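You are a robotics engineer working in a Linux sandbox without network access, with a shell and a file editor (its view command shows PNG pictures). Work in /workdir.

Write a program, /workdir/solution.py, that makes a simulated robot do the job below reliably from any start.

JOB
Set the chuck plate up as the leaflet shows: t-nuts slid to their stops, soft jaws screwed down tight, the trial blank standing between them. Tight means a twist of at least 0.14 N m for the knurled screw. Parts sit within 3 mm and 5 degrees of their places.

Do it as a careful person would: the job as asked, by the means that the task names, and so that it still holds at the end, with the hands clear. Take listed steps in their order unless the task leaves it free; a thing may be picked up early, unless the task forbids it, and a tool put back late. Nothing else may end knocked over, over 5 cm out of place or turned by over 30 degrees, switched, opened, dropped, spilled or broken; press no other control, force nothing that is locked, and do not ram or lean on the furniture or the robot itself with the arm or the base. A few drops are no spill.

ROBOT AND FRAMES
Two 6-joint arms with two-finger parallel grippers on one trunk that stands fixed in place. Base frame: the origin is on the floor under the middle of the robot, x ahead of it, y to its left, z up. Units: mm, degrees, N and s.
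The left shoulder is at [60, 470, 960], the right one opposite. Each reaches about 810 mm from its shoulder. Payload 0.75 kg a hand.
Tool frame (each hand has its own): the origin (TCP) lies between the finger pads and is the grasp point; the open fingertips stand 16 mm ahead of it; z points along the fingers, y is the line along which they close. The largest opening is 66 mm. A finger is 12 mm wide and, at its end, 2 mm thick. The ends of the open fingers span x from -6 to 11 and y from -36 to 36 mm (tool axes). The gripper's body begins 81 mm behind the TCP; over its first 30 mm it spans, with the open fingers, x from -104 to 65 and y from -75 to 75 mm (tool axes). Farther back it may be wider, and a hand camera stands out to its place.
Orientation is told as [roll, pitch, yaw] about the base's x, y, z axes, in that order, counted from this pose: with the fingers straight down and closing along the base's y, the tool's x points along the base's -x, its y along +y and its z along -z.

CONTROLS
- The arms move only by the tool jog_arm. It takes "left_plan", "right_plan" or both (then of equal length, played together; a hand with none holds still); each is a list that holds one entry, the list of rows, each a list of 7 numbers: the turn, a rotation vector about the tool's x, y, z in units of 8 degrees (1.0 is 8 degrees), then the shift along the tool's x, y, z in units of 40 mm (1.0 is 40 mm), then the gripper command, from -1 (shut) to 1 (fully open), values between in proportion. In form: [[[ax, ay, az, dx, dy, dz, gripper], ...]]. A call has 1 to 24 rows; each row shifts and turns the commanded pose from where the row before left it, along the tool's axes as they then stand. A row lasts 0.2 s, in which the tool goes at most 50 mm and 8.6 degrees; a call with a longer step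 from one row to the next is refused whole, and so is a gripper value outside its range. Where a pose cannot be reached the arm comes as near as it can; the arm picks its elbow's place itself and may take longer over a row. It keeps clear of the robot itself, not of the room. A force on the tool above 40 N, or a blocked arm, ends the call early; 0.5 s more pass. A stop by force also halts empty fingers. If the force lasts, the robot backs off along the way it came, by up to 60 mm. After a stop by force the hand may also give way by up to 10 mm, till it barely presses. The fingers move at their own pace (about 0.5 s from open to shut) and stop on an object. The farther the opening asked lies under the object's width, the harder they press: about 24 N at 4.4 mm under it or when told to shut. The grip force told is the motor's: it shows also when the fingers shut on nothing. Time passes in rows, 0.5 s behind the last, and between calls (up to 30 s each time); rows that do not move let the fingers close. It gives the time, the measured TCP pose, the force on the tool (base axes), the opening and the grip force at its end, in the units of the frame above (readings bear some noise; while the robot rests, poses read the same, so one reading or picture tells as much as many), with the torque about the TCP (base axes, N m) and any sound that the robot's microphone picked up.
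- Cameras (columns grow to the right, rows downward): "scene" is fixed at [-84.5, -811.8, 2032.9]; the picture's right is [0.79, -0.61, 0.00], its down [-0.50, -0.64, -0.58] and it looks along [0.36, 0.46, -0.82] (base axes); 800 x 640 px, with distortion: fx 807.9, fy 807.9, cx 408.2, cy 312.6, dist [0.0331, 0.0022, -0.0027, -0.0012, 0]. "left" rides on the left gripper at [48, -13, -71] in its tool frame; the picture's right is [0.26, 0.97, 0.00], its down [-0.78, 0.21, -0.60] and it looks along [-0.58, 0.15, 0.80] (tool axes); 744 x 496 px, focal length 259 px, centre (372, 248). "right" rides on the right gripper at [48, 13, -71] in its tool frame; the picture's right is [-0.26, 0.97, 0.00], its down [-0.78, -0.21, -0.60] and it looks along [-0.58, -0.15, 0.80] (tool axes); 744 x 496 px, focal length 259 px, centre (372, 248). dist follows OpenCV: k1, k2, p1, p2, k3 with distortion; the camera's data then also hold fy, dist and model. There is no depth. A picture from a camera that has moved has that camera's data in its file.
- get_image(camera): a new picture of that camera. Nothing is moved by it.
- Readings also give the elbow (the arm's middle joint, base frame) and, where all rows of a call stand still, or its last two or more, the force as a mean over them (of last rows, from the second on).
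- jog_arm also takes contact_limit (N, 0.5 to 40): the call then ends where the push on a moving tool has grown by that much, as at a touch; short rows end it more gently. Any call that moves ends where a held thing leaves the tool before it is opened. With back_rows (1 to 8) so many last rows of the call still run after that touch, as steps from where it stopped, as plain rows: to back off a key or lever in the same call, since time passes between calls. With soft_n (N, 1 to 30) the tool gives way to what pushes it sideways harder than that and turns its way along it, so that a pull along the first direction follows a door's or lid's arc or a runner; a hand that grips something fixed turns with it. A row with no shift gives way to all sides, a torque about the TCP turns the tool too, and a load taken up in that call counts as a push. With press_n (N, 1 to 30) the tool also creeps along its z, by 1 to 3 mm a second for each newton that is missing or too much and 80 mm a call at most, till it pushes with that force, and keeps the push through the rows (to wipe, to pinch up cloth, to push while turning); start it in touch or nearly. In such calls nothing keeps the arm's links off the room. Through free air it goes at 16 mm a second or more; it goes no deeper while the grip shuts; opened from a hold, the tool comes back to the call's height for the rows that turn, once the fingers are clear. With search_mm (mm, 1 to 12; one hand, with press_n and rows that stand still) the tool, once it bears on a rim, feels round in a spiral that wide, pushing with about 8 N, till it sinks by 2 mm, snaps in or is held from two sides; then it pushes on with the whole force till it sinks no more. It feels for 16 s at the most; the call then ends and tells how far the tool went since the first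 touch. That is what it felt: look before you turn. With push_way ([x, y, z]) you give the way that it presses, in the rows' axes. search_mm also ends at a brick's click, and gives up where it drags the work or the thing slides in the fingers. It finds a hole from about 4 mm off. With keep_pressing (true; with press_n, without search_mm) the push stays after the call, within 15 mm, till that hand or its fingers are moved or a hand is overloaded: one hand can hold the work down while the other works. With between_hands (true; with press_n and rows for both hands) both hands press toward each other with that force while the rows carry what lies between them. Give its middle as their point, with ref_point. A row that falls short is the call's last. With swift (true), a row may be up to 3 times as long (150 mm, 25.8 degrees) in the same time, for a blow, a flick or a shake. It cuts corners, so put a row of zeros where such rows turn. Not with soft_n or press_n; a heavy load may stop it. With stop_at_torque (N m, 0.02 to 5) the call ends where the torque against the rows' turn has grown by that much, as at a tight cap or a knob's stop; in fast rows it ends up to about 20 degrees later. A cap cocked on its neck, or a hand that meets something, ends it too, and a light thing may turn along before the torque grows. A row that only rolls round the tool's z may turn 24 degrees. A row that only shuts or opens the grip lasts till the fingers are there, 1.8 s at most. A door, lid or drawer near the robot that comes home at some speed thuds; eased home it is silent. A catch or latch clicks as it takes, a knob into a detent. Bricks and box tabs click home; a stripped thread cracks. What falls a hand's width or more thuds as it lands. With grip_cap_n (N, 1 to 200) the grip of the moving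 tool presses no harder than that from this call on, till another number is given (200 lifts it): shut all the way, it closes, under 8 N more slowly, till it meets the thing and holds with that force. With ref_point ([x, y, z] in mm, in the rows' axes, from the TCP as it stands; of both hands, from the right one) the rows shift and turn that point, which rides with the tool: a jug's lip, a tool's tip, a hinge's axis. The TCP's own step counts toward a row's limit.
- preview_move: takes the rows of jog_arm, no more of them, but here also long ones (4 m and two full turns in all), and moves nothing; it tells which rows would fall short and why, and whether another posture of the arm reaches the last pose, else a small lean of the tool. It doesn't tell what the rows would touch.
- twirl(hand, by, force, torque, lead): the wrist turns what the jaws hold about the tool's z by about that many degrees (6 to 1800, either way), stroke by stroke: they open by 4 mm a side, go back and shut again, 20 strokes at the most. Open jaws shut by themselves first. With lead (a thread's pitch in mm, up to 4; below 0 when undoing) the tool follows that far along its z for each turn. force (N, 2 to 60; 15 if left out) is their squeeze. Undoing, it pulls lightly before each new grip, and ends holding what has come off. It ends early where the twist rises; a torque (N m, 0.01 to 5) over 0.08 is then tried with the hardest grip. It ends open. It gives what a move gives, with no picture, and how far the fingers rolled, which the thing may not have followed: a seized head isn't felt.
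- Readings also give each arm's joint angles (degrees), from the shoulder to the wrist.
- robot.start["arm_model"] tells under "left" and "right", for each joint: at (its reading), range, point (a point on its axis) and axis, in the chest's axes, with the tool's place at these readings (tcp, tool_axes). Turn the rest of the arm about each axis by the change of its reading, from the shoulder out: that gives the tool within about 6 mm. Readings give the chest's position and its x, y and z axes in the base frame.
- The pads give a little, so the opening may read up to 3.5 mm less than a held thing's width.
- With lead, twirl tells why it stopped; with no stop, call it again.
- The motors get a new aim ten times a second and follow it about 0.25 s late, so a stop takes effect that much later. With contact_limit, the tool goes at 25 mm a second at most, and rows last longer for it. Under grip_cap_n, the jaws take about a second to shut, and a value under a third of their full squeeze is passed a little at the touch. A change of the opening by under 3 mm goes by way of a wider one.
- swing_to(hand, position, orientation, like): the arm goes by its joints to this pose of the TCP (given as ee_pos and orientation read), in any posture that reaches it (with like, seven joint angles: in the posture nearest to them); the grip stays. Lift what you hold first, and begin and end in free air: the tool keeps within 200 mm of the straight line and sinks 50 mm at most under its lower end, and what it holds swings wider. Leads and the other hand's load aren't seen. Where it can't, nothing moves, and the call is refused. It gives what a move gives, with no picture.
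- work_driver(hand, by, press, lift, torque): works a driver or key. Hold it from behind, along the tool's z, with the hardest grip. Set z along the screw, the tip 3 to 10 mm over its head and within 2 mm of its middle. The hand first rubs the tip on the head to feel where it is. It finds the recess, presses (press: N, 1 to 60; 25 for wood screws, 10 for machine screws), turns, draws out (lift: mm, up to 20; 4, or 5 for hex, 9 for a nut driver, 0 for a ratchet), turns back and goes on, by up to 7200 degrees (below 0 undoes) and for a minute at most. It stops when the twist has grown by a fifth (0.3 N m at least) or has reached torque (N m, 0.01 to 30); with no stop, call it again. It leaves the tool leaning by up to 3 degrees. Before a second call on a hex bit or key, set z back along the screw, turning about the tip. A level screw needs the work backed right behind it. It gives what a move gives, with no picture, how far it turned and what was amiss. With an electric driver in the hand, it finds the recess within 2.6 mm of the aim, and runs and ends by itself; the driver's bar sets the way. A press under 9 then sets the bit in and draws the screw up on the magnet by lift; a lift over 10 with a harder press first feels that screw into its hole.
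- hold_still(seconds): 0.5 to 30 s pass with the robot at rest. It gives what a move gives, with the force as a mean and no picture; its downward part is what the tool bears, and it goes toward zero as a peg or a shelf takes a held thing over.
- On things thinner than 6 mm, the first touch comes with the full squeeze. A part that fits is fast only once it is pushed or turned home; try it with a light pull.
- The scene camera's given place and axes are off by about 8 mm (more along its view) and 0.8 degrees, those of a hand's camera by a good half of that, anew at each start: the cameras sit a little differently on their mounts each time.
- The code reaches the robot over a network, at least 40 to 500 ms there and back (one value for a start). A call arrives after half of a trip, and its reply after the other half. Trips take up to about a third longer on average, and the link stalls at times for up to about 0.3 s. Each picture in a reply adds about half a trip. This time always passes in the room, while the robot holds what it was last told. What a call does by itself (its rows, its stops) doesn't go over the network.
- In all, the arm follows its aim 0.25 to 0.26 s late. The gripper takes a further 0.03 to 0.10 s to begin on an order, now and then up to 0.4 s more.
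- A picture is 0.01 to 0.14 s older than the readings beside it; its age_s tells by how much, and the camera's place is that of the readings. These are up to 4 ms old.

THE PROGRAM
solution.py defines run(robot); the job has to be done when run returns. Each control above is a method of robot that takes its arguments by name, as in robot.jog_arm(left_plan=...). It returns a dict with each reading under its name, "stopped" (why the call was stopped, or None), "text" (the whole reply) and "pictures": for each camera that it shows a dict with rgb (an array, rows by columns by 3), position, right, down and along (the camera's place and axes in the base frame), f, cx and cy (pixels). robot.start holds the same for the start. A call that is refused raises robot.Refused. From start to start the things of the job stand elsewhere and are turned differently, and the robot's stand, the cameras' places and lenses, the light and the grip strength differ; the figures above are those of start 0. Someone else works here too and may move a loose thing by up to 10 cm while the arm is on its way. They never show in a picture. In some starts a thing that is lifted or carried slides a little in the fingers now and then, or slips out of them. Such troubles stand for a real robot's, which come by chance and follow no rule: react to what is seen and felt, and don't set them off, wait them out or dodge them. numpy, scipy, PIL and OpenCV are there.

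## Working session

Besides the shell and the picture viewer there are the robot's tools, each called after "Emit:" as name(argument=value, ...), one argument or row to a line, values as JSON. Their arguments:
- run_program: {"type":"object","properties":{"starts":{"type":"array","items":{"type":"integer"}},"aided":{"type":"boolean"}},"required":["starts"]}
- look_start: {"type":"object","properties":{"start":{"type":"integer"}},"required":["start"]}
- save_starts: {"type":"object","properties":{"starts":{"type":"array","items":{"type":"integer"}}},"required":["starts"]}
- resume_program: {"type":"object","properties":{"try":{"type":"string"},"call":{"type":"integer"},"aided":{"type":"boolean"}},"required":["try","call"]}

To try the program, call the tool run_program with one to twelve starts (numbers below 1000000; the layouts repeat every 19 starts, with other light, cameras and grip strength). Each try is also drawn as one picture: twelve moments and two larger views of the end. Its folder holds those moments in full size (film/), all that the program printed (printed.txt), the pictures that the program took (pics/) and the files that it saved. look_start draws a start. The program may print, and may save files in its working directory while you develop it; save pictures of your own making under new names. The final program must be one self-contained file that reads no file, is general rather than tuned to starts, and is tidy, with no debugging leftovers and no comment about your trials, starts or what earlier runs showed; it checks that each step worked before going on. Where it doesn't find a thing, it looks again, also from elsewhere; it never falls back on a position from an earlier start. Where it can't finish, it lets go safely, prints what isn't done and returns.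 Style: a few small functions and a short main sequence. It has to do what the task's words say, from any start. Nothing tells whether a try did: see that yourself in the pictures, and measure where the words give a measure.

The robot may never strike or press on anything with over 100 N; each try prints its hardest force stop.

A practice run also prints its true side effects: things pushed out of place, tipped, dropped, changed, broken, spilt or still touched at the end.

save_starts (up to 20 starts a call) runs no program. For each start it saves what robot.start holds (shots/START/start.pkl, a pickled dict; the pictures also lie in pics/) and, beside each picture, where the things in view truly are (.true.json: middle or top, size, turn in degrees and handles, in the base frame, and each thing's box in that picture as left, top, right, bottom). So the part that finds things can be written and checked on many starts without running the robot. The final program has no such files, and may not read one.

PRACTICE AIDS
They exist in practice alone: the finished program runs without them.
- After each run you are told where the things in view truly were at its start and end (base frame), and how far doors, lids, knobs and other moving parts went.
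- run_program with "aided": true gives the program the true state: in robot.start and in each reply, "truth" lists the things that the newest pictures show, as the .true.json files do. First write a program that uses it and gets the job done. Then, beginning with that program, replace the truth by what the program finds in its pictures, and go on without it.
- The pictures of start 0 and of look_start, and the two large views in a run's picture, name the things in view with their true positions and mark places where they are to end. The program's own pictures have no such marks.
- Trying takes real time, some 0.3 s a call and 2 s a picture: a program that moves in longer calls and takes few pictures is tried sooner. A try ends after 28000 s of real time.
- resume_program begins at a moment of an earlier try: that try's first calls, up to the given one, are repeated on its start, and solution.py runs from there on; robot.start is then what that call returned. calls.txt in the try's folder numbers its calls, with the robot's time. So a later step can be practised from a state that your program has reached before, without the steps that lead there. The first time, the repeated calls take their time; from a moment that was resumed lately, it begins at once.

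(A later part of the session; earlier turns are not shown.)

```bash
cd /workdir; wc -l src/*.py; cat src/a_geometry.py src/b_shapes.py
```

```text
  124 src/a_geometry.py
  158 src/b_shapes.py
  180 src/c_vision.py
  256 src/d_arm.py
   89 src/e_find.py
  178 src/f_bench.py
  268 src/g_handling.py
  137 src/g_search.py
  176 src/h_plate.py
  338 src/i_fitting.py
 1904 total
"""Set up the chuck plate: t-nuts, soft jaws, knurled screws and the trial blank.

The left hand does the fitting, the right hand passes it what lies out of its reach. Each arm
calibrates itself from what its camera sees. Poses are 4 x 4 matrices; units are mm and degrees.
"""
import itertools
from collections import namedtuple

import cv2
import numpy as np
from scipy.ndimage import maximum_filter1d
from scipy.spatial import ConvexHull
from scipy.spatial.transform import Rotation

TABLE = 740.0       # heights of the mat, the plate's face and its rails
FACE = 766.0
RAIL = 782.0
PLATE_RADIUS = 106.0
SEAT = 66.0         # distance of a nut at its stop from the plate's middle
MOUTH = 118.0       # the same for a nut just in front of its slot
THREAD = 7.0        # how far a screw is turned in
TIGHT = 0.14        # N m
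WRIST_FRICTION = 0.03
REACH = 594.0       # comfortable distance from shoulder to wrist


class Trouble(Exception):
    """A step did not work."""


class Stopped(Trouble):
    """A move was cut short, or the hand lost what it held."""


# ---------------------------------------------------------------- geometry

def shift(x=0.0, y=0.0, z=0.0):
    pose = np.eye(4)
    pose[:3, 3] = x, y, z
    return pose


def turn(x=0.0, y=0.0, z=0.0):
    pose = np.eye(4)
    pose[:3, :3] = cv2.Rodrigues(np.radians([x, y, z], dtype=float))[0]
    return pose


def twist(six):
    return shift(*six[:3]) @ turn(*six[3:])


def untwist(pose):
    return np.r_[pose[:3, 3], Rotation.from_matrix(pose[:3, :3]).as_rotvec(degrees=True)]


def flat(x, y, z, yaw):
    return shift(x, y, z) @ turn(z=yaw)


def inverse(pose):
    return np.linalg.inv(pose)


def apply(pose, points):
    return np.asarray(points, float) @ pose[:3, :3].T + pose[:3, 3]


def bearing(vector):
    return np.degrees(np.arctan2(vector[1], vector[0]))


def yaw_of(pose):
    return bearing(pose[:2, 0])


def wrap(angle, period=360):
    return (angle + period / 2) % period - period / 2


def apart(a, b):
    """Horizontal distance between two poses."""
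    return np.linalg.norm(a[:2, 3] - b[:2, 3])


def unit(vectors):
    return vectors / np.maximum(np.linalg.norm(vectors, axis=-1, keepdims=True), 1e-9)


LEVEL = np.array([1.0, 1.0, 0.0])
DOWN = turn(y=180)              # fingers straight down, the camera looking along +x
TIPS = shift(3.2, 0, 15.5)      # the middle between the fingertips in the tool frame
UPPER_ARM, ELBOW_OFFSET, FOREARM, HAND = 300.0, 59.5, 300.0, 199.7
SOFTNESS = np.array([0.7, 0.21, 0.2, 0.7, 0.34, 0])     # degrees per N m


def forward(q):
    """Tool pose relative to the shoulder at the joint angles q."""
    return (turn(z=q[0]) @ turn(y=q[1]) @ shift(ELBOW_OFFSET, 0, UPPER_ARM) @ turn(y=q[2])
            @ shift(z=FOREARM) @ turn(z=q[3]) @ turn(y=q[4]) @ turn(z=q[5]) @ shift(z=HAND))


def give(q, force):
    """How far the soft joints give way when the fingertips exert a force."""
    travels = [(forward(q + step) @ TIPS - forward(q) @ TIPS)[:3, 3] for step in np.eye(6)]
    return SOFTNESS * np.degrees(np.dot(travels, force)) / 1000


def wrist_of(tool):
    return tool[:3, 3] - HAND * tool[:3, 2]


def joints(tool):
    """Joint angles for a tool pose relative to the shoulder; stretched where it is too far."""
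    wrist, upper = wrist_of(tool), np.hypot(UPPER_ARM, ELBOW_OFFSET)
    bend = np.arccos(np.clip((wrist @ wrist - upper ** 2 - FOREARM ** 2) / (2 * upper * FOREARM), -1, 1))
    offset = np.arctan2(ELBOW_OFFSET, UPPER_ARM)
    lift = (np.arctan2(np.hypot(*wrist[:2]), wrist[2]) - offset
            - np.arctan2(FOREARM * np.sin(bend), upper + FOREARM * np.cos(bend)))
    q = [bearing(wrist), np.degrees(lift), np.degrees(bend + offset)]
    rest = (inverse(turn(z=q[0]) @ turn(y=q[1] + q[2])) @ tool)[:3, :3]
    return np.r_[q, Rotation.from_matrix(rest).as_euler("ZYZ", degrees=True)]


# ---------------------------------------------------------------- shapes of the parts

def circle(radius, count=36):
    angles = np.linspace(0, 2 * np.pi, count, endpoint=False)
    return radius * np.c_[np.cos(angles), np.sin(angles)]


def oblong(length, width, corner):
    x, y = length / 2, width / 2
    return np.array([(a * u, b * v) for a in (-1, 1) for b in (-1, 1)
                     for u, v in ((x - corner, y), (x, y - corner))])


def layer(outline, z):
    return np.c_[outline, np.full(len(outline), float(z))]


def solid(*layers):
    """A convex body through the given (outline, height) layers."""
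    return ConvexHull(np.vstack([layer(*each) for each in layers]))


def along_edge(a, b, first, second):
    """Rows of point, direction and the normals of the two faces that meet at an edge."""
    count = max(1, round(np.linalg.norm(b - a) / 1.5))
    direction = unit(b - a) * (1 if (b - a) @ np.cross(first, second) >= 0 else -1)
    return [np.r_[a + (b - a) * (i + 0.5) / count, direction, first, second] for i in range(count)]


class Shape:
    """Convex bodies, seen by their outline, and closed lines drawn on their top."""

    def __init__(self, solids, lines=(), dark=False):
        self.solids, self.dark = solids, dark
        self.corners = np.vstack([body.points for body in solids])
        rows = []
        for body in solids:
            normals = body.equations[:, :3]
            for i, others in enumerate(body.neighbors):
                for k, j in enumerate(others):
                    if i < j and normals[i] @ normals[j] < 0.9999:
                        rows += along_edge(*body.points[np.delete(body.simplices[i], k)], normals[i], normals[j])
        for line in lines:
            for a, b in zip(line, np.roll(line, 1, axis=0)):
                rows += along_edge(a, b, (0, 0, 1), (0, 0, -1))
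        self.edges = np.array(rows).reshape(-1, 4, 3)

    def hides(self, points, eye):
        """Which points lie behind or inside the bodies as seen from the eye."""
        hidden = np.zeros(len(points), bool)
        for body in self.solids:
            normals = body.equations[:, :3]
            height = points @ normals.T + body.equations[:, 3] + 0.3
            rate = (eye - points) @ normals.T
            meet = -height / np.where(rate == 0, 1e-9, rate)
            hidden |= np.where(rate < 0, meet, 0).max(1).clip(0) < np.where(rate >= 0, meet, 1).min(1)
        return hidden

    def outline(self, eye, above=-np.inf):
        """Points and directions (anticlockwise) of the edges that show from the eye."""
        points, directions, first, second = self.edges.transpose(1, 0, 2)
        facing = np.sign(((eye - points) * first).sum(1))
        shows = (facing * ((eye - points) * second).sum(1) < 0) & (points[:, 2] > above)
        shows[shows] = ~self.hides(points[shows], eye)
        return points[shows], (directions * facing[:, None])[shows]


HAND_BODY = np.array([*itertools.product((30, 52, 74), (-35, 0, 35), (-55, -80)),
                      *itertools.product(np.linspace(-104, 65, 7), np.linspace(-75, 75, 7), (-81,))])


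def finger_shape(gap):
    """Both fingers in the tool frame: a wedge and a round root each."""
    bodies = []
    for side in (-1, 1):
        wedge = [(-1.7, 0, 15.5), (8.1, 0, 15.5), (8.1, 2.4, 15.5), (-1.7, 2.4, 15.5),
                 (-22.9, 5.9, -44.5), (20.6, 5.9, -44.5), (20.6, 27.7, -44.5), (-22.9, 27.7, -44.5)]
        root = [(x, y, z) for y in (5, 25)
                for x, z in ((-23, -44), (20, -38), (26.5, -43), (29.5, -50), (27, -62), (-21, -62))]
        bodies += [ConvexHull((np.array(part) + (0, gap / 2, 0)) * (1, side, 1)) for part in (wedge, root)]
    return Shape(bodies, dark=True)


def above_ground(tool):
    """How high the hand stands at a pose of the tool, with a margin for its body."""
    return min(apply(tool, [(-1.7, 0, 15.5), (8.1, 0, 15.5)])[:, 2].min(), apply(tool, HAND_BODY)[:, 2].min() - 6)


def nut_shape():
    flange, neck = oblong(35.5, 25.2, 2.2), oblong(35.5, 18, 1.4)
    return Shape([solid((flange, 0), (flange, 10.4)), solid((neck, 1), (neck, 27), (oblong(33.5, 16, 0), 28))],
                 [layer(circle(6.15), 28)])


def jaw_shape():
    side = np.array([(29.5, 17.15), (-31.2, 17.15), (-38.9, 8.4), (-38.1, 4.2)])
    outline = np.vstack([side, side[::-1] * (1, -1)])
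    return Shape([solid((outline, 0), (outline, 33))], [layer(outline, 34), layer(circle(6.6), 34)])


def screw_shape():
    return Shape([solid((circle(5), 0), (circle(6), 1), (circle(6), 31)),
                  solid((circle(9.35), 29), (circle(9.35), 39.7), (circle(8), 41))], [layer(circle(5.7), 41)])


def blank_shape():
    return Shape([solid((circle(25, 48), 0), (circle(25, 48), 74))], [layer(circle(24.1, 48), 75)])


def plate_shape():
    boxes = [(24, 48, -23, 23), (24, 99, 9.5, 23), (24, 99, -23, -9.5)]
    rails = [apply(turn(z=angle), list(itertools.product(box[:2], box[2:], (0, RAIL - FACE))))
             for angle in (0, 120, 240) for box in boxes]
    return Shape([solid((circle(PLATE_RADIUS), TABLE - FACE), (circle(PLATE_RADIUS), 0)),
                  solid((circle(22, 12), 0), (circle(22, 12), RAIL - FACE)), *map(ConvexHull, rails)])


# A way for a part to lie, the number of regrips that then stand it up, and how it is pinched:
# along y, across that width, with the fingertips that deep beyond a point of the part.
Rest = namedtuple("Rest", "pose steps width depth point")


class Kind:
    """A sort of part. Its shape stands on z = 0 with its hole on the z axis."""

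    def __init__(self, name, shape, radius, period=0, hole=0, weight=0, rests=(), base=TABLE, hidden=-1):
        self.name, self.shape, self.radius, self.period = name, shape, radius, period
        self.hole, self.weight, self.base, self.hidden = hole, weight, base, hidden
        self.height = shape.corners[:, 2].max()
        self.middle = (shape.corners.min(0) + shape.corners.max(0)) / 2
        self.rests = [Rest(self.laid(rotation), steps, *pinch) for rotation, steps, pinch in rests]
        self.spun_rests = [rest._replace(pose=rest.pose @ turn(z=spin))
                           for rest in self.rests for spin in range(0, 360, period or 15)]

    def laid(self, pose):
        """The pose moved so that the part lies on the plane z = 0, its middle over the origin."""
        return shift(*-apply(pose, self.middle)[:2], -apply(pose, self.shape.corners)[:, 2].min()) @ pose


NECK, ENDS = (18, 4.5, (0, 0, 23.5)), (35.5, 4, (0, 0, 15))
SIDES, FACES = (35, 9, (-3, 0, 25)), (34, 6, (-3, 0, 17))
HEAD = 19, 4.5, (0, 0, 36.5)
NUT = Kind("t-nut", nut_shape(), radius=22, period=180, hole=6, weight=1.3,
           rests=[(turn(), 0, NECK), (turn(y=90), 1, NECK), (turn(y=102) @ turn(z=90), 1, ENDS),
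                  (turn(y=180) @ turn(z=90), 2, ENDS)])
JAW = Kind("soft jaw", jaw_shape(), radius=41, period=360, hole=6.5, weight=1.9,
           rests=[(turn(), 0, SIDES), (turn(y=90), 1, SIDES), (turn(y=180), 2, SIDES),
                  (turn(x=90), 2, FACES), (turn(x=-90), 2, FACES)])
SCREW = Kind("screw", screw_shape(), radius=22, hole=5.8, weight=0.4, base=744.5, hidden=27,
             rests=[(turn(), 0, HEAD), (turn(y=83), 0, HEAD), (turn(y=180), 1, HEAD)])
BLANK = Kind("blank", blank_shape(), radius=25, weight=4.0,
             rests=[(turn(), 0, (50, 11, (0, 0, 64))), (turn(y=90), 1, (50, 8, (0, 0, 39)))])
PLATE = Kind("plate", plate_shape(), PLATE_RADIUS)
BLOCK = Kind("block", Shape([solid((circle(32), 0), (circle(32), 24))]), 32)
RINGS = np.array([apply(turn(z=cover) @ shift(72) @ turn(z=ring), (17, 0, 0.4))
                  for cover in (60, 180, 300) for ring in (45, 135, 225, 315)])
```

```bash
cd /workdir; cat src/c_vision.py src/d_arm.py
```

```text
# ---------------------------------------------------------------- pictures

def camera_pose(picture):
    pose = shift(*picture["position"])
    pose[:3, :3] = Rotation.from_matrix(np.c_[picture["right"], picture["down"], picture["along"]]).as_matrix()
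    return pose


class View:
    """A hand camera's picture. Poses given to it are in the camera's frame."""

    def __init__(self, picture):
        self.colour = cv2.GaussianBlur(picture["rgb"].astype(np.float32), (0, 0), 0.7)
        self.grey = np.log(picture["rgb"].astype(np.float32).mean(2) + 8)
        self.green = (np.log(self.colour + 8) @ np.float32([-0.5, 1, -0.5]))
        self.focal, self.centre = picture["f"], np.array([picture["cx"], picture["cy"]])
        self.clear = np.zeros(self.grey.shape, np.uint8)
        self.clear[3:-3, 3:-3] = 1
        self.screens = []       # shapes and poses of known things that may hide others

    def pixels(self, points):
        return points[..., :2] / np.maximum(points[..., 2:], 1) * self.focal + self.centre

    def sample(self, image, pixels):
        return cv2.remap(image, pixels.astype(np.float32), None, cv2.INTER_LINEAR)

    def shows(self, points):
        """Which points are in the picture and not covered."""
        if not len(points):
            return np.zeros(0, bool)
        shows = (self.sample(self.clear, self.pixels(points)[None])[0] > 0) & (points[:, 2] > 1)
        for shape, pose in self.screens:
            shows &= ~shape.hides(apply(inverse(pose), points), inverse(pose)[:3, 3])
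        return shows

    def cover(self, shape, pose):
        """Rule out the part of the picture that the shape takes up."""
        for body in shape.solids:
            hull = cv2.convexHull(self.pixels(apply(pose, body.points)).round().astype(np.int32))
            cv2.fillConvexPoly(self.clear, hull, 0)
            cv2.polylines(self.clear, [hull], True, 0, 5)

    def mat(self):
        """Which pixels show the green mat."""
        green = cv2.GaussianBlur(self.green, (0, 0), 1.5)
        level = max(np.percentile(green[self.clear > 0], 85), 0.15)
        light = np.percentile(self.grey[self.clear > 0], 60)
        return np.uint8((green > 0.55 * level) & (self.grey > light - 0.8))

    def plane(self, pose, half, step):
        """A square grid in the pose's x-y plane and its pixels."""
        ticks = np.arange(-half, half + step / 2, step)
        grid = np.dstack([*np.meshgrid(ticks, ticks), np.zeros((len(ticks),) * 2)])
        return grid, self.pixels(apply(pose, grid))

    def spots(self, image, pose, half, step, profile, radius, least):
        """Points of the pose's x-y plane round which the image follows profile(distance)."""
        grid, pixels = self.plane(pose, half, step)
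        top = self.sample(image, pixels)
        top -= top.mean()
        ticks = np.arange(-int(radius / step), int(radius / step) + 1) * step
        distance = np.hypot(*np.meshgrid(ticks, ticks))
        disc = (distance <= radius).astype(np.float32)
        pattern = (profile(distance) - profile(distance)[disc > 0].mean()) * disc
        spread = cv2.filter2D(top * top, -1, disc) - cv2.filter2D(top, -1, disc) ** 2 / disc.sum()
        score = cv2.filter2D(top, -1, pattern / np.linalg.norm(pattern))
        score /= np.sqrt(spread.clip(0) + disc.sum() * 0.015 ** 2)
        peak = (score == cv2.dilate(score, disc.astype(np.uint8))) & (score > least)
        peak &= cv2.erode(self.sample(self.clear, pixels), np.ones((5, 5)), borderValue=0) > 0
        rows, cols = np.nonzero(peak)
        points = grid[rows, cols]
        for axis, (dr, dc) in enumerate(((0, 1), (1, 0))):
            before, after = score[rows - dr, cols - dc], score[rows + dr, cols + dc]
            points[:, axis] += step * (after - before) / (4 * score[rows, cols] - 2 * (before + after) + 1e-9)
        return points

    def edges(self, shape, pose, reach, above=-np.inf):
        """Match the shape's outline to the nearest edges in the picture."""
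        points, directions = shape.outline(inverse(pose)[:3, 3], above)
        keep = self.shows(apply(pose, points))
        points, directions = points[keep], directions[keep]
        if len(points) < 12:
            return None
        at = self.pixels(apply(pose, points))
        along = self.pixels(apply(pose, points + directions)) - at
        weight = np.linalg.norm(along, axis=1).clip(0, 3) / 3
        along = unit(along)
        across = along[:, ::-1] * (-1, 1)
        steps = np.arange(-reach - 1.5, reach + 1.6, 0.5)
        line = at[:, None] + steps[:, None] * across[:, None]
        values = sum(self.sample(self.colour, line + side * along[:, None]) for side in (-1, 0, 1)) / 3
        rise, steps = values[:, 4:] - values[:, :-4], steps[2:-2]
        change = np.linalg.norm(rise.clip(0) if shape.dark else rise, axis=2)
        contrast = change / (np.linalg.norm(values[:, 2:-2], axis=2) + 30)
        peak = (change[:, 1:-1] >= change[:, :-2]) & (change[:, 1:-1] > change[:, 2:])
        merit = peak * np.sqrt((contrast[:, 1:-1] - 0.03).clip(0)) * np.exp(-0.5 * (steps[1:-1] / reach) ** 2)
        row, best = np.arange(len(at)), merit.argmax(1) + 1
        before, here, after = (change[row, best + k] for k in (-1, 0, 1))
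        offset = steps[best] + (0.25 * (after - before) / (2 * here - before - after + 1e-6)).clip(-0.5, 0.5)
        strength = (merit.max(1) > 0) * ((contrast[row, best] - 0.03) / 0.07).clip(0, 1)
        score = np.average(strength * np.exp(-2 * (offset / reach) ** 2), weights=weight)
        weight *= strength / max(1, weight.sum() / 40)
        return Matches(points, at + offset[:, None] * across, across, weight, score)

    def edge_maps(self):
        """For eight directions, how clearly an edge of that direction runs near each pixel."""
        dx, dy = (cv2.Sobel(np.log(self.colour + 20), -1, *order) for order in ((1, 0), (0, 1)))
        slopes = [np.linalg.norm(dx * cos + dy * sin, axis=2) for cos, sin in np.float32(circle(1, 16)[:8])]
        edges = [(2 * slopes[k - 4] - 4 * slopes[k] - 0.2).clip(0, 1) * self.clear for k in range(8)]
        return np.array([cv2.GaussianBlur(cv2.dilate(edge, np.ones((3, 3))), (0, 0), 0.8) for edge in edges])

    def outline_scores(self, maps, shape, pose, offsets):
        """How well the shape's outline lies on the edge maps at a pose shifted by each of the offsets."""
        points, directions = shape.outline(inverse(pose)[:3, 3])
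        some = np.linspace(0, len(points) - 1, 48).astype(int)
        at = apply(pose, points[some])
        along = self.pixels(apply(pose, points[some] + directions[some])) - self.pixels(at)
        ways = np.round(np.arctan2(along[:, 1], along[:, 0]) * 8 / np.pi).astype(int) % 8
        cols, rows = (self.pixels(at + offsets[:, None]) + 0.5).astype(int).T
        return maps[ways[:, None], rows.clip(0, maps.shape[1] - 1), cols.clip(0, maps.shape[2] - 1)].mean(0)

    def rings(self, plate, half, least):
        """The dark rings of the cover screws, as points on the plate's face."""
        return self.spots(self.grey, plate, half, 1 / 3, lambda r: -np.exp(-((r - 2.3) / 0.75) ** 2), 4.2, least)

    def ring_matches(self, plate, found, expected, tolerance):
        """Match found rings to those that the plate has."""
        if not len(found):
            return None
        distance = np.linalg.norm(found[:, None] - expected, axis=2)
        known = np.nonzero(distance.min(0) < tolerance)[0]
        if len(known) < 4:
            return None
        at = self.pixels(apply(plate, found[distance.argmin(0)[known]]))
        return Matches(RINGS[known].repeat(2, 0), at.repeat(2, 0), np.tile(np.eye(2), (len(known), 1)),
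                       np.full(2 * len(known), 12.0), len(known))


class Matches:
    """Points of a thing and the pixels where they were seen, measured along given directions."""

    def __init__(self, points, pixels, across, weight, score):
        self.points, self.pixels, self.across, self.weight, self.score = points, pixels, across, weight, score

    def misfit(self, view, pose):
        return ((view.pixels(apply(pose, self.points)) - self.pixels) * self.across).sum(1)


def adjust(view, matches, place, prior, spread, state, tolerance):
    """Robust Kalman update of a state from which place(state) gives a thing's pose in the view."""
    for _ in range(2):
        misfit = matches.misfit(view, place(state))
        slopes = np.array([matches.misfit(view, place(state + step)) - misfit
                           for step in np.eye(len(state)) * 1e-3]).T * 1e3
        weighted = slopes.T * matches.weight / (1 + (misfit / tolerance) ** 2) ** 2
        known = inverse(spread)
        after = inverse(known + weighted @ slopes)
        state = state - after @ (weighted @ misfit + known @ (state - prior))
    return state, after


def fit_shape(view, shape, place, prior, spread, state=None, reaches=(4, 3, 2, 2), above=-np.inf):
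    """Draw the shape's outline onto the picture's edges; gives state, spread and the share that fits."""
    state = prior if state is None else state
    for reach in reaches:
        matches = view.edges(shape, place(state), reach, above)
        if matches is None:
            return prior, spread, 0.0
        state, after = adjust(view, matches, place, prior, spread, state, reach * 0.6)
    matches = view.edges(shape, place(state), 2, above)
    return state, after, matches.score if matches else 0.0


def fit_pose(view, shape, pose, sigmas, **options):
    """The best pose near the given one, and its score."""
    state, _, score = fit_shape(view, shape, lambda x: pose @ twist(x), np.zeros(6),
                                np.diag(np.square(sigmas, dtype=float)), **options)
    return pose @ twist(state), score


# ---------------------------------------------------------------- arms

class Calibration:
    """Kalman filter for what an arm's readings miss, fed by its camera.

    The state: joint offsets, the stand's pose, sag, the camera's mount, a small rest that holds
    only near the last look, and the place and yaw of the thing that is being looked at.
    """
    JOINTS, STAND, SAG, MOUNT, REST, THING = (slice(*ends) for ends in
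                                              ((0, 6), (6, 12), (12, 15), (15, 21), (21, 27), (27, 30)))
    SIGMAS = np.array([1, 1, 1, 3, 2, 6, 4, 4, 5, 0.6, 0.6, 0.1, 0.6, 0.8, 0.8,
                       5, 5, 5, 0.4, 0.4, 0.4, 0.5, 0.5, 0.4, 0.12, 0.12, 0.1, 30, 30, 15])

    def __init__(self, shoulder, mount):
        self.shoulder, self.nominal_mount = shoulder, mount
        self.state, self.spread = np.zeros(len(self.SIGMAS)), np.diag(self.SIGMAS ** 2)

    def hand(self, q, state=None):
        state = self.state if state is None else state
        upper, fore, hand = np.sin(np.radians([q[1] + 11, q[1] + q[2], q[1] + q[2] + q[4]]))
        levers = 0.6 * (upper + fore) + 0.12 * hand - 1, fore + 0.2 * hand - 1, hand
        q = q + state[self.JOINTS]
        q[[1, 2, 4]] += state[self.SAG] * levers
        return self.shoulder @ twist(state[self.STAND]) @ forward(q) @ twist(state[self.REST])

    def mount(self, state=None):
        return self.nominal_mount @ twist((self.state if state is None else state)[self.MOUNT])

    def joints_for(self, pose):
        tool = inverse(self.shoulder) @ pose
        for _ in range(4):
            q = joints(tool)
            tool = forward(q) @ inverse(self.hand(q)) @ pose
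        return joints(tool)

    def fade(self, part, keep):
        """Keep only that share of a part of the state."""
        factor = np.ones(len(self.state))
        factor[part] = keep
        self.state = self.state * factor
        self.spread = self.spread * np.outer(factor, factor) + np.diag((1 - factor ** 2) * self.SIGMAS ** 2)


class Arm:
    """One arm with its fingers and its camera; poses are true poses of the tool."""

    def __init__(self, robot, name):
        self.robot, self.name, self.side = robot, name, 1 if name == "left" else -1
        self.shoulder = shift(60, 470 * self.side, 960)
        self.read(robot.start)
        self.aim, self.in_step = forward(self.q), False
        mount = inverse(self.shoulder @ self.aim) @ camera_pose(robot.start["pictures"][name])
        self.model = Calibration(self.shoulder, mount)
        self.opening = 66.0
        self.leads = np.zeros(6)            # which way each joint moved last
        self.slack = np.zeros((6, 3))       # learnt extra lead of the aim, by joint and way
        self.looked_from, self.watched = self.q, None
        self.knows_fingers, self.surveys = False, 0
        self.thing, self.hold = None, None  # what the hand holds, and its pose in the tool frame
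        self.width = 0.0                    # the fingers' gap on it

    def read(self, reply):
        tool = shift(*reply[self.name + "_ee_pos"])
        tool[:3, :3] = Rotation.from_euler("xyz", reply[self.name + "_orientation"], degrees=True).as_matrix()
        self.q = joints(inverse(self.shoulder) @ tool @ DOWN)
        self.gap, self.reply = reply[self.name + "_finger_gap"], reply
        self.force, self.torque = np.array(reply[self.name + "_wrist_force"]), reply[self.name + "_torque"][2]

    def resync(self):
        """Rows only change the commanded pose; where it is not known, set it anew. For free air."""
        if not self.in_step:
            position, orientation, like = (list(self.reply[f"{self.name}_{key}"])
                                           for key in ("ee_pos", "orientation", "joint angles"))
            self.read(self.reply)
            self.aim, self.in_step = forward(self.q), True
            self.read(self.robot.swing_to(hand=self.name, position=position, orientation=orientation, like=like))

    @property
    def pose(self):
        return self.model.hand(self.q)

    @property
    def camera(self):
        return self.camera_at(self.q)

    def camera_at(self, q):
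        return self.model.hand(q) @ self.model.mount()

    def overreach(self, pose, kind=None):
        """How far the wrist would be beyond its comfortable reach at a pose, with a part of that kind."""
        q = joints(inverse(self.shoulder) @ pose)
        wrist = wrist_of(forward(q) @ inverse(self.model.hand(q)) @ pose)
        weight = kind.weight if kind else self.thing.kind.weight if self.thing else 0
        return max(np.linalg.norm(wrist), np.hypot(*wrist[:2]) + 18 * (weight - 2)) - REACH

    def reaches(self, pose, kind=None):
        q = self.model.joints_for(pose)
        return (self.overreach(pose, kind) <= 0 and above_ground(pose) > TABLE + 2
                and q[1] < 66 and abs(q[3]) < 80 and 20 < q[4] < 120 and abs(q[5]) < 168)

    def lead(self, q):
        """How far the aim must lie from the joint angles q for friction and weight."""
        reach = np.hypot(*wrist_of(forward(q))[:2])
        load = give(q, (0, 0, -self.thing.kind.weight)) if self.thing else np.zeros(6)
        band = np.array([0.15, 0.0017 * reach, 0.44, 0.05, 0.17, 0.12]) + 0.4 * abs(load)
        sag = np.array([0, 0.0027 * reach - 0.1, 0.36, 0, 0.12, 0]) + load
        return band * self.leads - sag + self.slack[range(6), self.leads.astype(int)]

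    def send(self, aims, **options):
        """Run the aim through these poses."""
        rows = []
        for aim in aims:
            step = untwist(inverse(self.aim) @ aim)
            if np.allclose(step[:5], 0):
                step[:5], parts = 0, int(abs(step[5]) / 23.5) + 1
            else:
                parts = int(max(np.linalg.norm(step[:3]) / 49, np.linalg.norm(step[3:]) / 8.5)) + 1
            for k in range(parts):
                ahead = apply(turn(*-step[3:] * k / parts), step[:3])
                rows.append(np.r_[step[3:] / 8 / parts, ahead / 40 / parts, self.opening / 33 - 1].tolist())
            self.aim = aim
        for first in range(0, len(rows), 24):
            reply = self.robot.jog_arm(**{self.name + "_plan": [rows[first:first + 24]]}, **options)
            self.read(reply)
            if reply["stopped"]:
                self.aim, self.in_step = forward(self.q), False
            if reply["stopped"] or self.has_lost():
                raise Stopped(f"the {self.name} arm: {reply['stopped'] or 'the part left the fingers'}")

    def has_lost(self):
        return self.thing is not None and self.gap < self.width - 5

    def move(self, *goals, step=32.0, force=None):
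        """Go through the goals in straight lines, by about step mm a row, against what needs that force."""
        start, last, aims = self.q, self.q, []
        for goal in goals:
            end = self.model.joints_for(goal)
            a, b = forward(start), forward(end)
            rows = int(max(np.linalg.norm((b - a)[:3, 3]), 4.5 * abs(end - start)[3:].max()) / step) + 1
            easing = [1 - 0.3 / rows] if goal is goals[-1] else []
            for share in np.r_[np.arange(1, rows) / rows, easing, 1]:
                tool = forward(start + share * (end - start))
                tool[:3, 3] = (a + share * (b - a))[:3, 3]
                q = joints(tool)
                moves = abs(q - last) > 0.03
                self.leads = np.where(moves, np.sign(q - last), self.leads)
                last = np.where(moves, q, last)
                aims.append(forward(q + self.lead(q) + (0 if force is None else give(q, force))))
            start = end
        self.send(aims)

    def roll(self, angle, step=23.0, **options):
        """Turn the tool about its own axis; positive is clockwise from above."""
        rows, self.leads[5] = int(abs(angle) / step) + 1, np.sign(angle)
        self.send([self.aim @ turn(z=angle * (row + 1) / rows) for row in range(rows)], **options)

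    def settle(self, goal, within=0.9):
        """Go to a nearby goal in free air and correct what friction leaves."""
        for _ in range(4):
            self.move(goal, step=12)
            lacking = (joints(self.aim) - self.q - self.lead(self.q)).clip(-0.5, 0.5)
            self.slack += 0.15 * lacking[:, None]
            self.slack[range(6), self.leads.astype(int)] += 0.25 * lacking
            miss = (self.pose @ TIPS - goal @ TIPS)[:3, 3]
            if np.linalg.norm(miss * (1, 1, 0.5)) < within:
                return

    def lowest(self, pose):
        """Height of the lowest point of the hand and what it holds, at a pose."""
        held = apply(pose @ self.hold, self.thing.kind.shape.corners)[:, 2].min() if self.thing else np.inf
        return min(above_ground(pose), held)

    def travel(self, goal, above=845.0):
        """Go to a pose, passing over everything lower than the given height."""
        start, stops = self.pose, []
        if apart(start, goal) > 8 or np.linalg.norm(untwist(inverse(start) @ goal)[3:]) > 10:
            stops = [drawn_in(self, shift(z=above - self.lowest(pose)) @ pose)
                     for pose in (start, goal) if self.lowest(pose) < above - 3]
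        self.resync()
        for pose in stops + [goal]:
            self.move(pose)

    def grip(self, opening):
        if opening != self.opening:
            self.opening = opening
            self.send([self.aim] * 2)

    def look(self):
        picture = self.robot.get_image(camera=self.name)["pictures"][self.name]
        self.q = joints(inverse(self.shoulder) @ camera_pose(picture) @ inverse(self.model.nominal_mount))
        self.model.fade(Calibration.REST, np.exp(-0.02 - np.linalg.norm(self.q - self.looked_from) / 30))
        self.looked_from = self.q
        return View(picture)

    def view(self):
        """A new picture with the fingers and what they hold ruled out; checks how that is held."""
        view, tool = self.look(), inverse(self.model.mount())
        view.cover(finger_shape(self.gap), tool)
        if self.thing:
            self.measure_hold(view)
            view.cover(self.thing.kind.shape, tool @ self.hold)
        return view

    def measure_hold(self, view):
        """Follow a held part that has slid between the pads."""
        tool, shape = inverse(self.model.mount()), self.thing.kind.shape

        def fit(sigmas, reaches):
            return fit_shape(view, shape, lambda x: tool @ twist(x) @ self.hold, np.zeros(6),
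                             np.diag(np.square(sigmas)), reaches=reaches)
        still, _, score = fit((0.3, 0.2, 0.3, 0.3, 0.5, 0.3), (3, 2, 2))
        slid, _, better = fit((4, 0.3, 4, 0.5, 6, 0.5), (16, 10, 6, 4, 2, 2))
        _say('hold',self.thing.kind.name,still,'%.2f'%score,slid,'%.2f'%better)
        self.hold = twist(slid if better > score + 0.08 else still) @ self.hold

    def find_fingers(self, view):
        """Work out where the camera sits from the outline of the fingers."""
        model = self.model
        state, spread, score = fit_shape(view, finger_shape(self.gap), lambda x: inverse(model.mount(x)), model.state,
                                         model.spread, reaches=(28, 20, 12, 8, 4, 2, 2), above=-28)
        if score > 0.85:
            model.state, model.spread, self.knows_fingers = state, spread, True

    def expect(self, thing):
        """Take a thing's pose as known, so that looking at it ties this arm's frame to the other's."""
        part = Calibration.THING
        self.model.fade(part, 0)
        self.model.state[part] = *thing.pose[:2, 3], yaw_of(thing.pose)
        self.model.spread[part, part] = np.diag([2, 2, 0.5]) ** 2
        self.watched = thing

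    def track(self, thing, rough, fit):
        """Refine a thing's rough pose and, if it has not moved since the last look, the calibration.

        fit(place, prior, spread, guess) measures the picture and gives a state, its spread and a score.
        """
        model, part = self.model, Calibration.THING
        seen = np.r_[rough[:2, 3], yaw_of(rough)]
        prior, spread, guess = model.state.copy(), model.spread, model.state.copy()
        guess[part] = seen[0], seen[1], prior[part][2] + wrap(seen[2] - prior[part][2])

        def place(x):
            return inverse(model.hand(self.q, x) @ model.mount(x)) @ flat(*x[part][:2], rough[2, 3], x[part][2])

        model.fade(part, 0)
        model.state, model.spread, score = fit(place, guess, model.spread, guess)
        if thing is self.watched:
            state, after, tied_score = fit(place, prior, spread, guess)
            _say('track %.2f %.2f %.1f'%(score,tied_score,(state - prior) @ np.linalg.solve(spread, state - prior)))
            if tied_score > score - 0.1 and (state - prior) @ np.linalg.solve(spread, state - prior) < 30:
                model.state, model.spread = state, after
        self.watched = thing
        thing.pose = flat(*model.state[part][:2], rough[2, 3], model.state[part][2])
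        return score
```

```bash
cd /workdir; cat src/e_find.py src/f_bench.py
```

```text
# ---------------------------------------------------------------- finding things

class Thing:
    def __init__(self, kind, pose):
        self.kind, self.pose = kind, pose

    def top(self):
        return apply(self.pose, self.kind.shape.corners)[:, 2].max()

    def middle(self):
        return shift(*apply(self.pose, self.kind.middle))

    def stands(self):
        """Whether it stands upright on the mat or, a screw, in its holder."""
        return self.pose[2, 2] > 0.99 and abs(self.pose[2, 3] - self.kind.base) < 4

    def rests(self):
        """The rests that come nearest to how it lies."""
        likeness = np.array([rest.pose[2, :3] @ self.pose[2, :3] for rest in self.kind.spun_rests])
        return [self.kind.spun_rests[i] for i in np.nonzero(likeness > likeness.max() - 1e-4)[0]]


def find_parts(camera, view, kind, around, half, above=-np.inf):
    """Poses and scores of the parts of a kind that stand near a pose and at its height."""
    eye = inverse(camera)
    top = eye @ shift(*around[:3, 3]) @ shift(z=kind.height)
    if kind.hole:
        spots = view.spots(view.grey, top, half, 0.6, lambda r: np.tanh(r - kind.hole), kind.hole + 2.6, 0.7)
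    else:
        spots = view.spots(view.green, top, half, 2, lambda r: np.tanh(r - kind.radius), kind.radius + 7, 0.55)
    found = []
    for spot in spots:
        poses = [eye @ flat(*(around[:3, 3] + spot), yaw) for yaw in range(0, max(kind.period, 1), 7)]
        scores = [getattr(view.edges(kind.shape, pose, 5, above), "score", 0) for pose in poses]
        if max(scores) > 0.35:
            pose, score = fit_pose(view, kind.shape, poses[np.argmax(scores)], (3, 3, 2, 1, 1, 6), above=above)
            found.append((camera @ pose, score))
    return found


def track_part(arm, view, thing, rough, above=-np.inf):
    def fit(place, prior, spread, guess):
        return fit_shape(view, thing.kind.shape, place, prior, spread, guess, above=above)
    return arm.track(thing, rough, fit)


def match_ring_pattern(found, limit):
    """Shift, turn and scale, as complex numbers, that lay the plate's rings best on the found ones."""
    seen, rings = found[:, :2] @ (1, 1j), RINGS[:, :2] @ (1, 1j)
    best = 3.4, None
    for first, second in itertools.combinations(seen, 2):
        scales = (first - second) / (rings[:, None] - rings + 1e-9)
        offsets = first - scales * rings[:, None]
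        likely = (abs(abs(scales) - 1) < 0.15) & (abs(np.angle(scales, deg=True)) < 61) & (abs(offsets) < limit)
        for scale, offset in zip(scales[likely], offsets[likely]):
            distance = abs(seen[:, None] - (scale * rings + offset)).min(0)
            score = (1 - (distance / 5) ** 2).clip(0).sum()
            if score > best[0]:
                best = score, (offset, scale)
    return best[1]


def track_plate(arm, view, plate, limit=15):
    """Measure the plate, which lies within the limit of where it was, by the rings of its covers."""
    pose = inverse(arm.camera) @ plate.pose
    found = view.rings(pose, 95 + limit, 0.62)
    pattern = match_ring_pattern(found, limit)
    if pattern is None:
        return False
    offset, scale = pattern
    rough = flat(offset.real, offset.imag, 0, np.angle(scale, deg=True))
    expected = apply(rough, RINGS * abs(scale))
    matches = view.ring_matches(pose, found, expected, 6)
    if matches is None:
        return False
    pose, loose = pose @ rough, np.diag([20, 20, 20, 4, 4, 10]) ** 2
    state, _ = adjust(view, matches, lambda x: pose @ twist(x), np.zeros(6), loose, np.zeros(6), 30)
    pose = pose @ twist(adjust(view, matches, lambda x: pose @ twist(x), np.zeros(6), loose, state, 3)[0])
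    matches = view.ring_matches(pose, view.rings(pose, 100, 0.7), RINGS, 1.5)
    if matches is None or matches.score < 5:
        return False

    def fit(place, prior, spread, guess):
        for tolerance in (100, 3, 0.6):
            guess, after = adjust(view, matches, place, prior, spread, guess, tolerance)
        return guess, after, np.mean(abs(matches.misfit(view, place(guess))) < 1)
    return arm.track(plate, plate.pose @ rough, fit) > 0.6


# ---------------------------------------------------------------- the bench

def tool_pose(x, y, z, heading, lean=0.0):
    """Tool pose with the fingertips at a point, leaning them towards the heading."""
    return flat(x, y, z, heading) @ turn(y=-lean) @ DOWN @ inverse(TIPS)


def drawn_in(arm, pose):
    """The pose, moved towards the shoulder as far as the arm needs it."""
    inward = shift(*4 * unit((arm.shoulder - pose)[:2, 3]))
    for _ in range(80):
        if arm.overreach(pose) <= 0:
            break
        pose = inward @ pose
    return pose


def heading_to(arm, pose):
    return bearing((pose - arm.shoulder)[:2, 3])


def mouths(plate):
    """The room that the nuts need in front of the slots of the plate at a pose."""
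    return [Thing(BLOCK, plate @ turn(z=120 * number) @ shift(MOUTH - 6)) for number in range(3)]


class Bench:
    """What is known of the table: the mat, the plate, the loose parts and the fitted ones."""
    CELL, CELLS = 4.0, 351

    def __init__(self, robot):
        self.left, self.right = Arm(robot, "left"), Arm(robot, "right")
        self.middle = shift(500, 0, TABLE)
        self.mat = np.zeros((self.CELLS, self.CELLS), bool)
        self.plate = None
        self.loose, self.lost, self.fitted, self.blocks = [], [], {}, []

    def other(self, arm):
        return self.right if arm is self.left else self.left

    def slot(self, number, radius=SEAT, height=FACE):
        return self.plate.pose @ turn(z=120 * number) @ shift(radius, 0, height - FACE)

    def things(self):
        return [self.plate, *self.loose, *self.fitted.values(), *self.blocks]

    def distances(self, points, apart_from=None):
        """How far each point is from the things on the table, up to 30 mm."""
        least = np.full(len(points), 30.0)
        for thing in self.things():
            local = apply(inverse(thing.pose), points)
            near = np.linalg.norm(local, axis=1) < np.hypot(thing.kind.radius, thing.kind.height) + 30
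            for body in thing.kind.shape.solids if thing is not apart_from and near.any() else ():
                outside = (local[near] @ body.equations[:, :3].T + body.equations[:, 3]).max(1)
                least[near] = np.minimum(least[near], outside)
        return least

    def room(self, points, apart_from=None):
        return self.distances(points, apart_from).min()

    def table(self):
        """The outline of the mat."""
        return ConvexHull(self.cells()[cv2.erode(np.uint8(self.mat), np.ones((5, 5))) > 0])

    def cells(self):
        ticks = (np.arange(self.CELLS) - self.CELLS // 2) * self.CELL
        return np.dstack(np.meshgrid(ticks, ticks)) + self.middle[:2, 3]

    def within(self, pose, radius):
        return np.linalg.norm(self.cells() - pose[:2, 3], axis=2) < radius

    def mat_in(self, view, camera):
        """Which cells of the table a view shows, and which of those as bare mat."""
        grid, pixels = view.plane(inverse(camera) @ self.middle, self.CELL * (self.CELLS // 2), self.CELL)
        seen = (view.sample(view.clear, pixels) > 0) & self.within(camera, 1.6 * (camera[2, 3] - TABLE))
        seen &= apply(inverse(camera) @ self.middle, grid)[..., 2] > 1
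        return seen, seen & (view.sample(view.mat(), pixels) > 0)

    def note(self, kind, pose):
        """Enter a loose part, unless it is known."""
        if not any(apart(pose, thing.pose) < 22 for thing in self.loose):
            self.loose.append(Thing(kind, flat(*pose[:2, 3], kind.base, yaw_of(pose))))
            if kind is SCREW:
                self.blocks.append(Thing(BLOCK, shift(*pose[:2, 3], TABLE)))


def park(arm):
    pose = tool_pose(300, 420 * arm.side, 960, 0)
    if apart(arm.pose, pose) > 30:
        arm.travel(pose)


def scan(arm, turn_by=0.0):
    """Pictures of the arm's half of the table, with the joint angles they were taken at."""
    shots = []
    arm.grip(66)
    for x, y in ((240, 390), (340, 390), (440, 390), (540, 390), (540, 130), (440, 130), (340, 130), (240, 130)):
        pose = tool_pose(x, (y - 25) * arm.side + 40 + 3 * turn_by, 930, turn_by, 5)
        arm.travel(drawn_in(arm, pose))
        view = arm.look()
        if not arm.knows_fingers:
            arm.find_fingers(view)
        shots.append((view, arm.q))
    if not arm.knows_fingers:
        raise Trouble(f"the {arm.name} camera does not show its fingers")
    for view, _ in shots:
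        view.cover(finger_shape(66), inverse(arm.model.mount()))
    return shots


def plate_candidates(bench, arm, shots):
    """Places where the pictures show a disc of the plate's size on the mat, the likeliest first."""
    seen, mat = (sum(part.astype(np.float32) for part in parts)
                 for parts in zip(*(bench.mat_in(view, arm.camera_at(q)) for view, q in shots)))
    distance = np.hypot(*np.mgrid[-40:41, -40:41]) * bench.CELL
    disc, ring = np.float32(distance < 95), np.float32((distance > 130) & (distance < 160))
    bare, seen = mat / np.maximum(seen, 1), np.float32(seen > 0)
    score = (cv2.filter2D(bare, -1, ring) / np.maximum(cv2.filter2D(seen, -1, ring), ring.sum() / 2)
             + cv2.filter2D(seen - bare, -1, disc) / np.maximum(cv2.filter2D(seen, -1, disc), disc.sum() / 2))
    peaks = (score == cv2.dilate(score, np.ones((31, 31)))) & (score > 1.3)
    return bench.cells()[peaks][np.argsort(-score[peaks])][:3]


def study_plate(bench, arm, views, limit=15):
    """Look at the plate from several sides (heading, lean, height); gives how many looks found it."""
    found = 0
    for heading, lean, height in views:
        heading += heading_to(arm, bench.plate.pose)
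        pose = tool_pose(*bench.plate.pose[:2, 3], height, heading, lean)
        pose = flat(0, 0, 0, heading) @ shift(-(height - FACE) * np.tan(np.radians(lean + 12))) @ turn(z=-heading) @ pose
        arm.travel(drawn_in(arm, pose))
        found += track_plate(arm, arm.view(), bench.plate, 15 if found else limit)
    return found


def find_plate(bench, shots):
    for x, y in plate_candidates(bench, bench.left, shots):
        bench.plate = Thing(PLATE, flat(x, y, FACE, 0))
        if study_plate(bench, bench.left, ((0, 0, 875), (55, 12, 865), (-55, -10, 865), (0, 18, 850)), 60) >= 2:
            return
    bench.plate = None
    raise Trouble("the plate was not found")


def read_shots(bench, arm, shots):
    """Enter the bare mat and the loose parts that the pictures show."""
    found = []
    for view, q in shots:
        camera = arm.camera_at(q)
        seen, bare = bench.mat_in(view, camera)
        bench.mat |= bare
        below = apply(camera, (0, -30, 260))
        for kind in (NUT, JAW, SCREW, BLANK):
            for pose, score in find_parts(camera, view, kind, shift(*below[:2], kind.base), 240, kind.hidden):
                near = seen & bench.within(pose, 80)
                on_mat = near.any() and bare[near].mean() > 0.25
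                if score > 0.7 and on_mat and apart(pose, bench.plate.pose) > PLATE_RADIUS:
                    found.append((score - apart(pose, camera) / 2000, kind, pose))
    for _, kind, pose in sorted(found, key=lambda each: -each[0]):
        bench.note(kind, pose)


def survey(bench, arm):
    """Look over the arm's half of the table; each survey looks from other places than the last."""
    park(bench.other(arm))
    shots = scan(arm, (0, 25, -25)[arm.surveys % 3])
    arm.surveys += 1
    if bench.plate is None:
        find_plate(bench, shots)
    elif arm is bench.right and arm.surveys == 1:
        known = bench.plate.pose
        arm.expect(bench.plate)
        study_plate(bench, arm, ((0, 10, 860), (45, 0, 870), (-30, 20, 850)), 50)
        bench.plate.pose = known
    read_shots(bench, arm, shots)
    return shots
```

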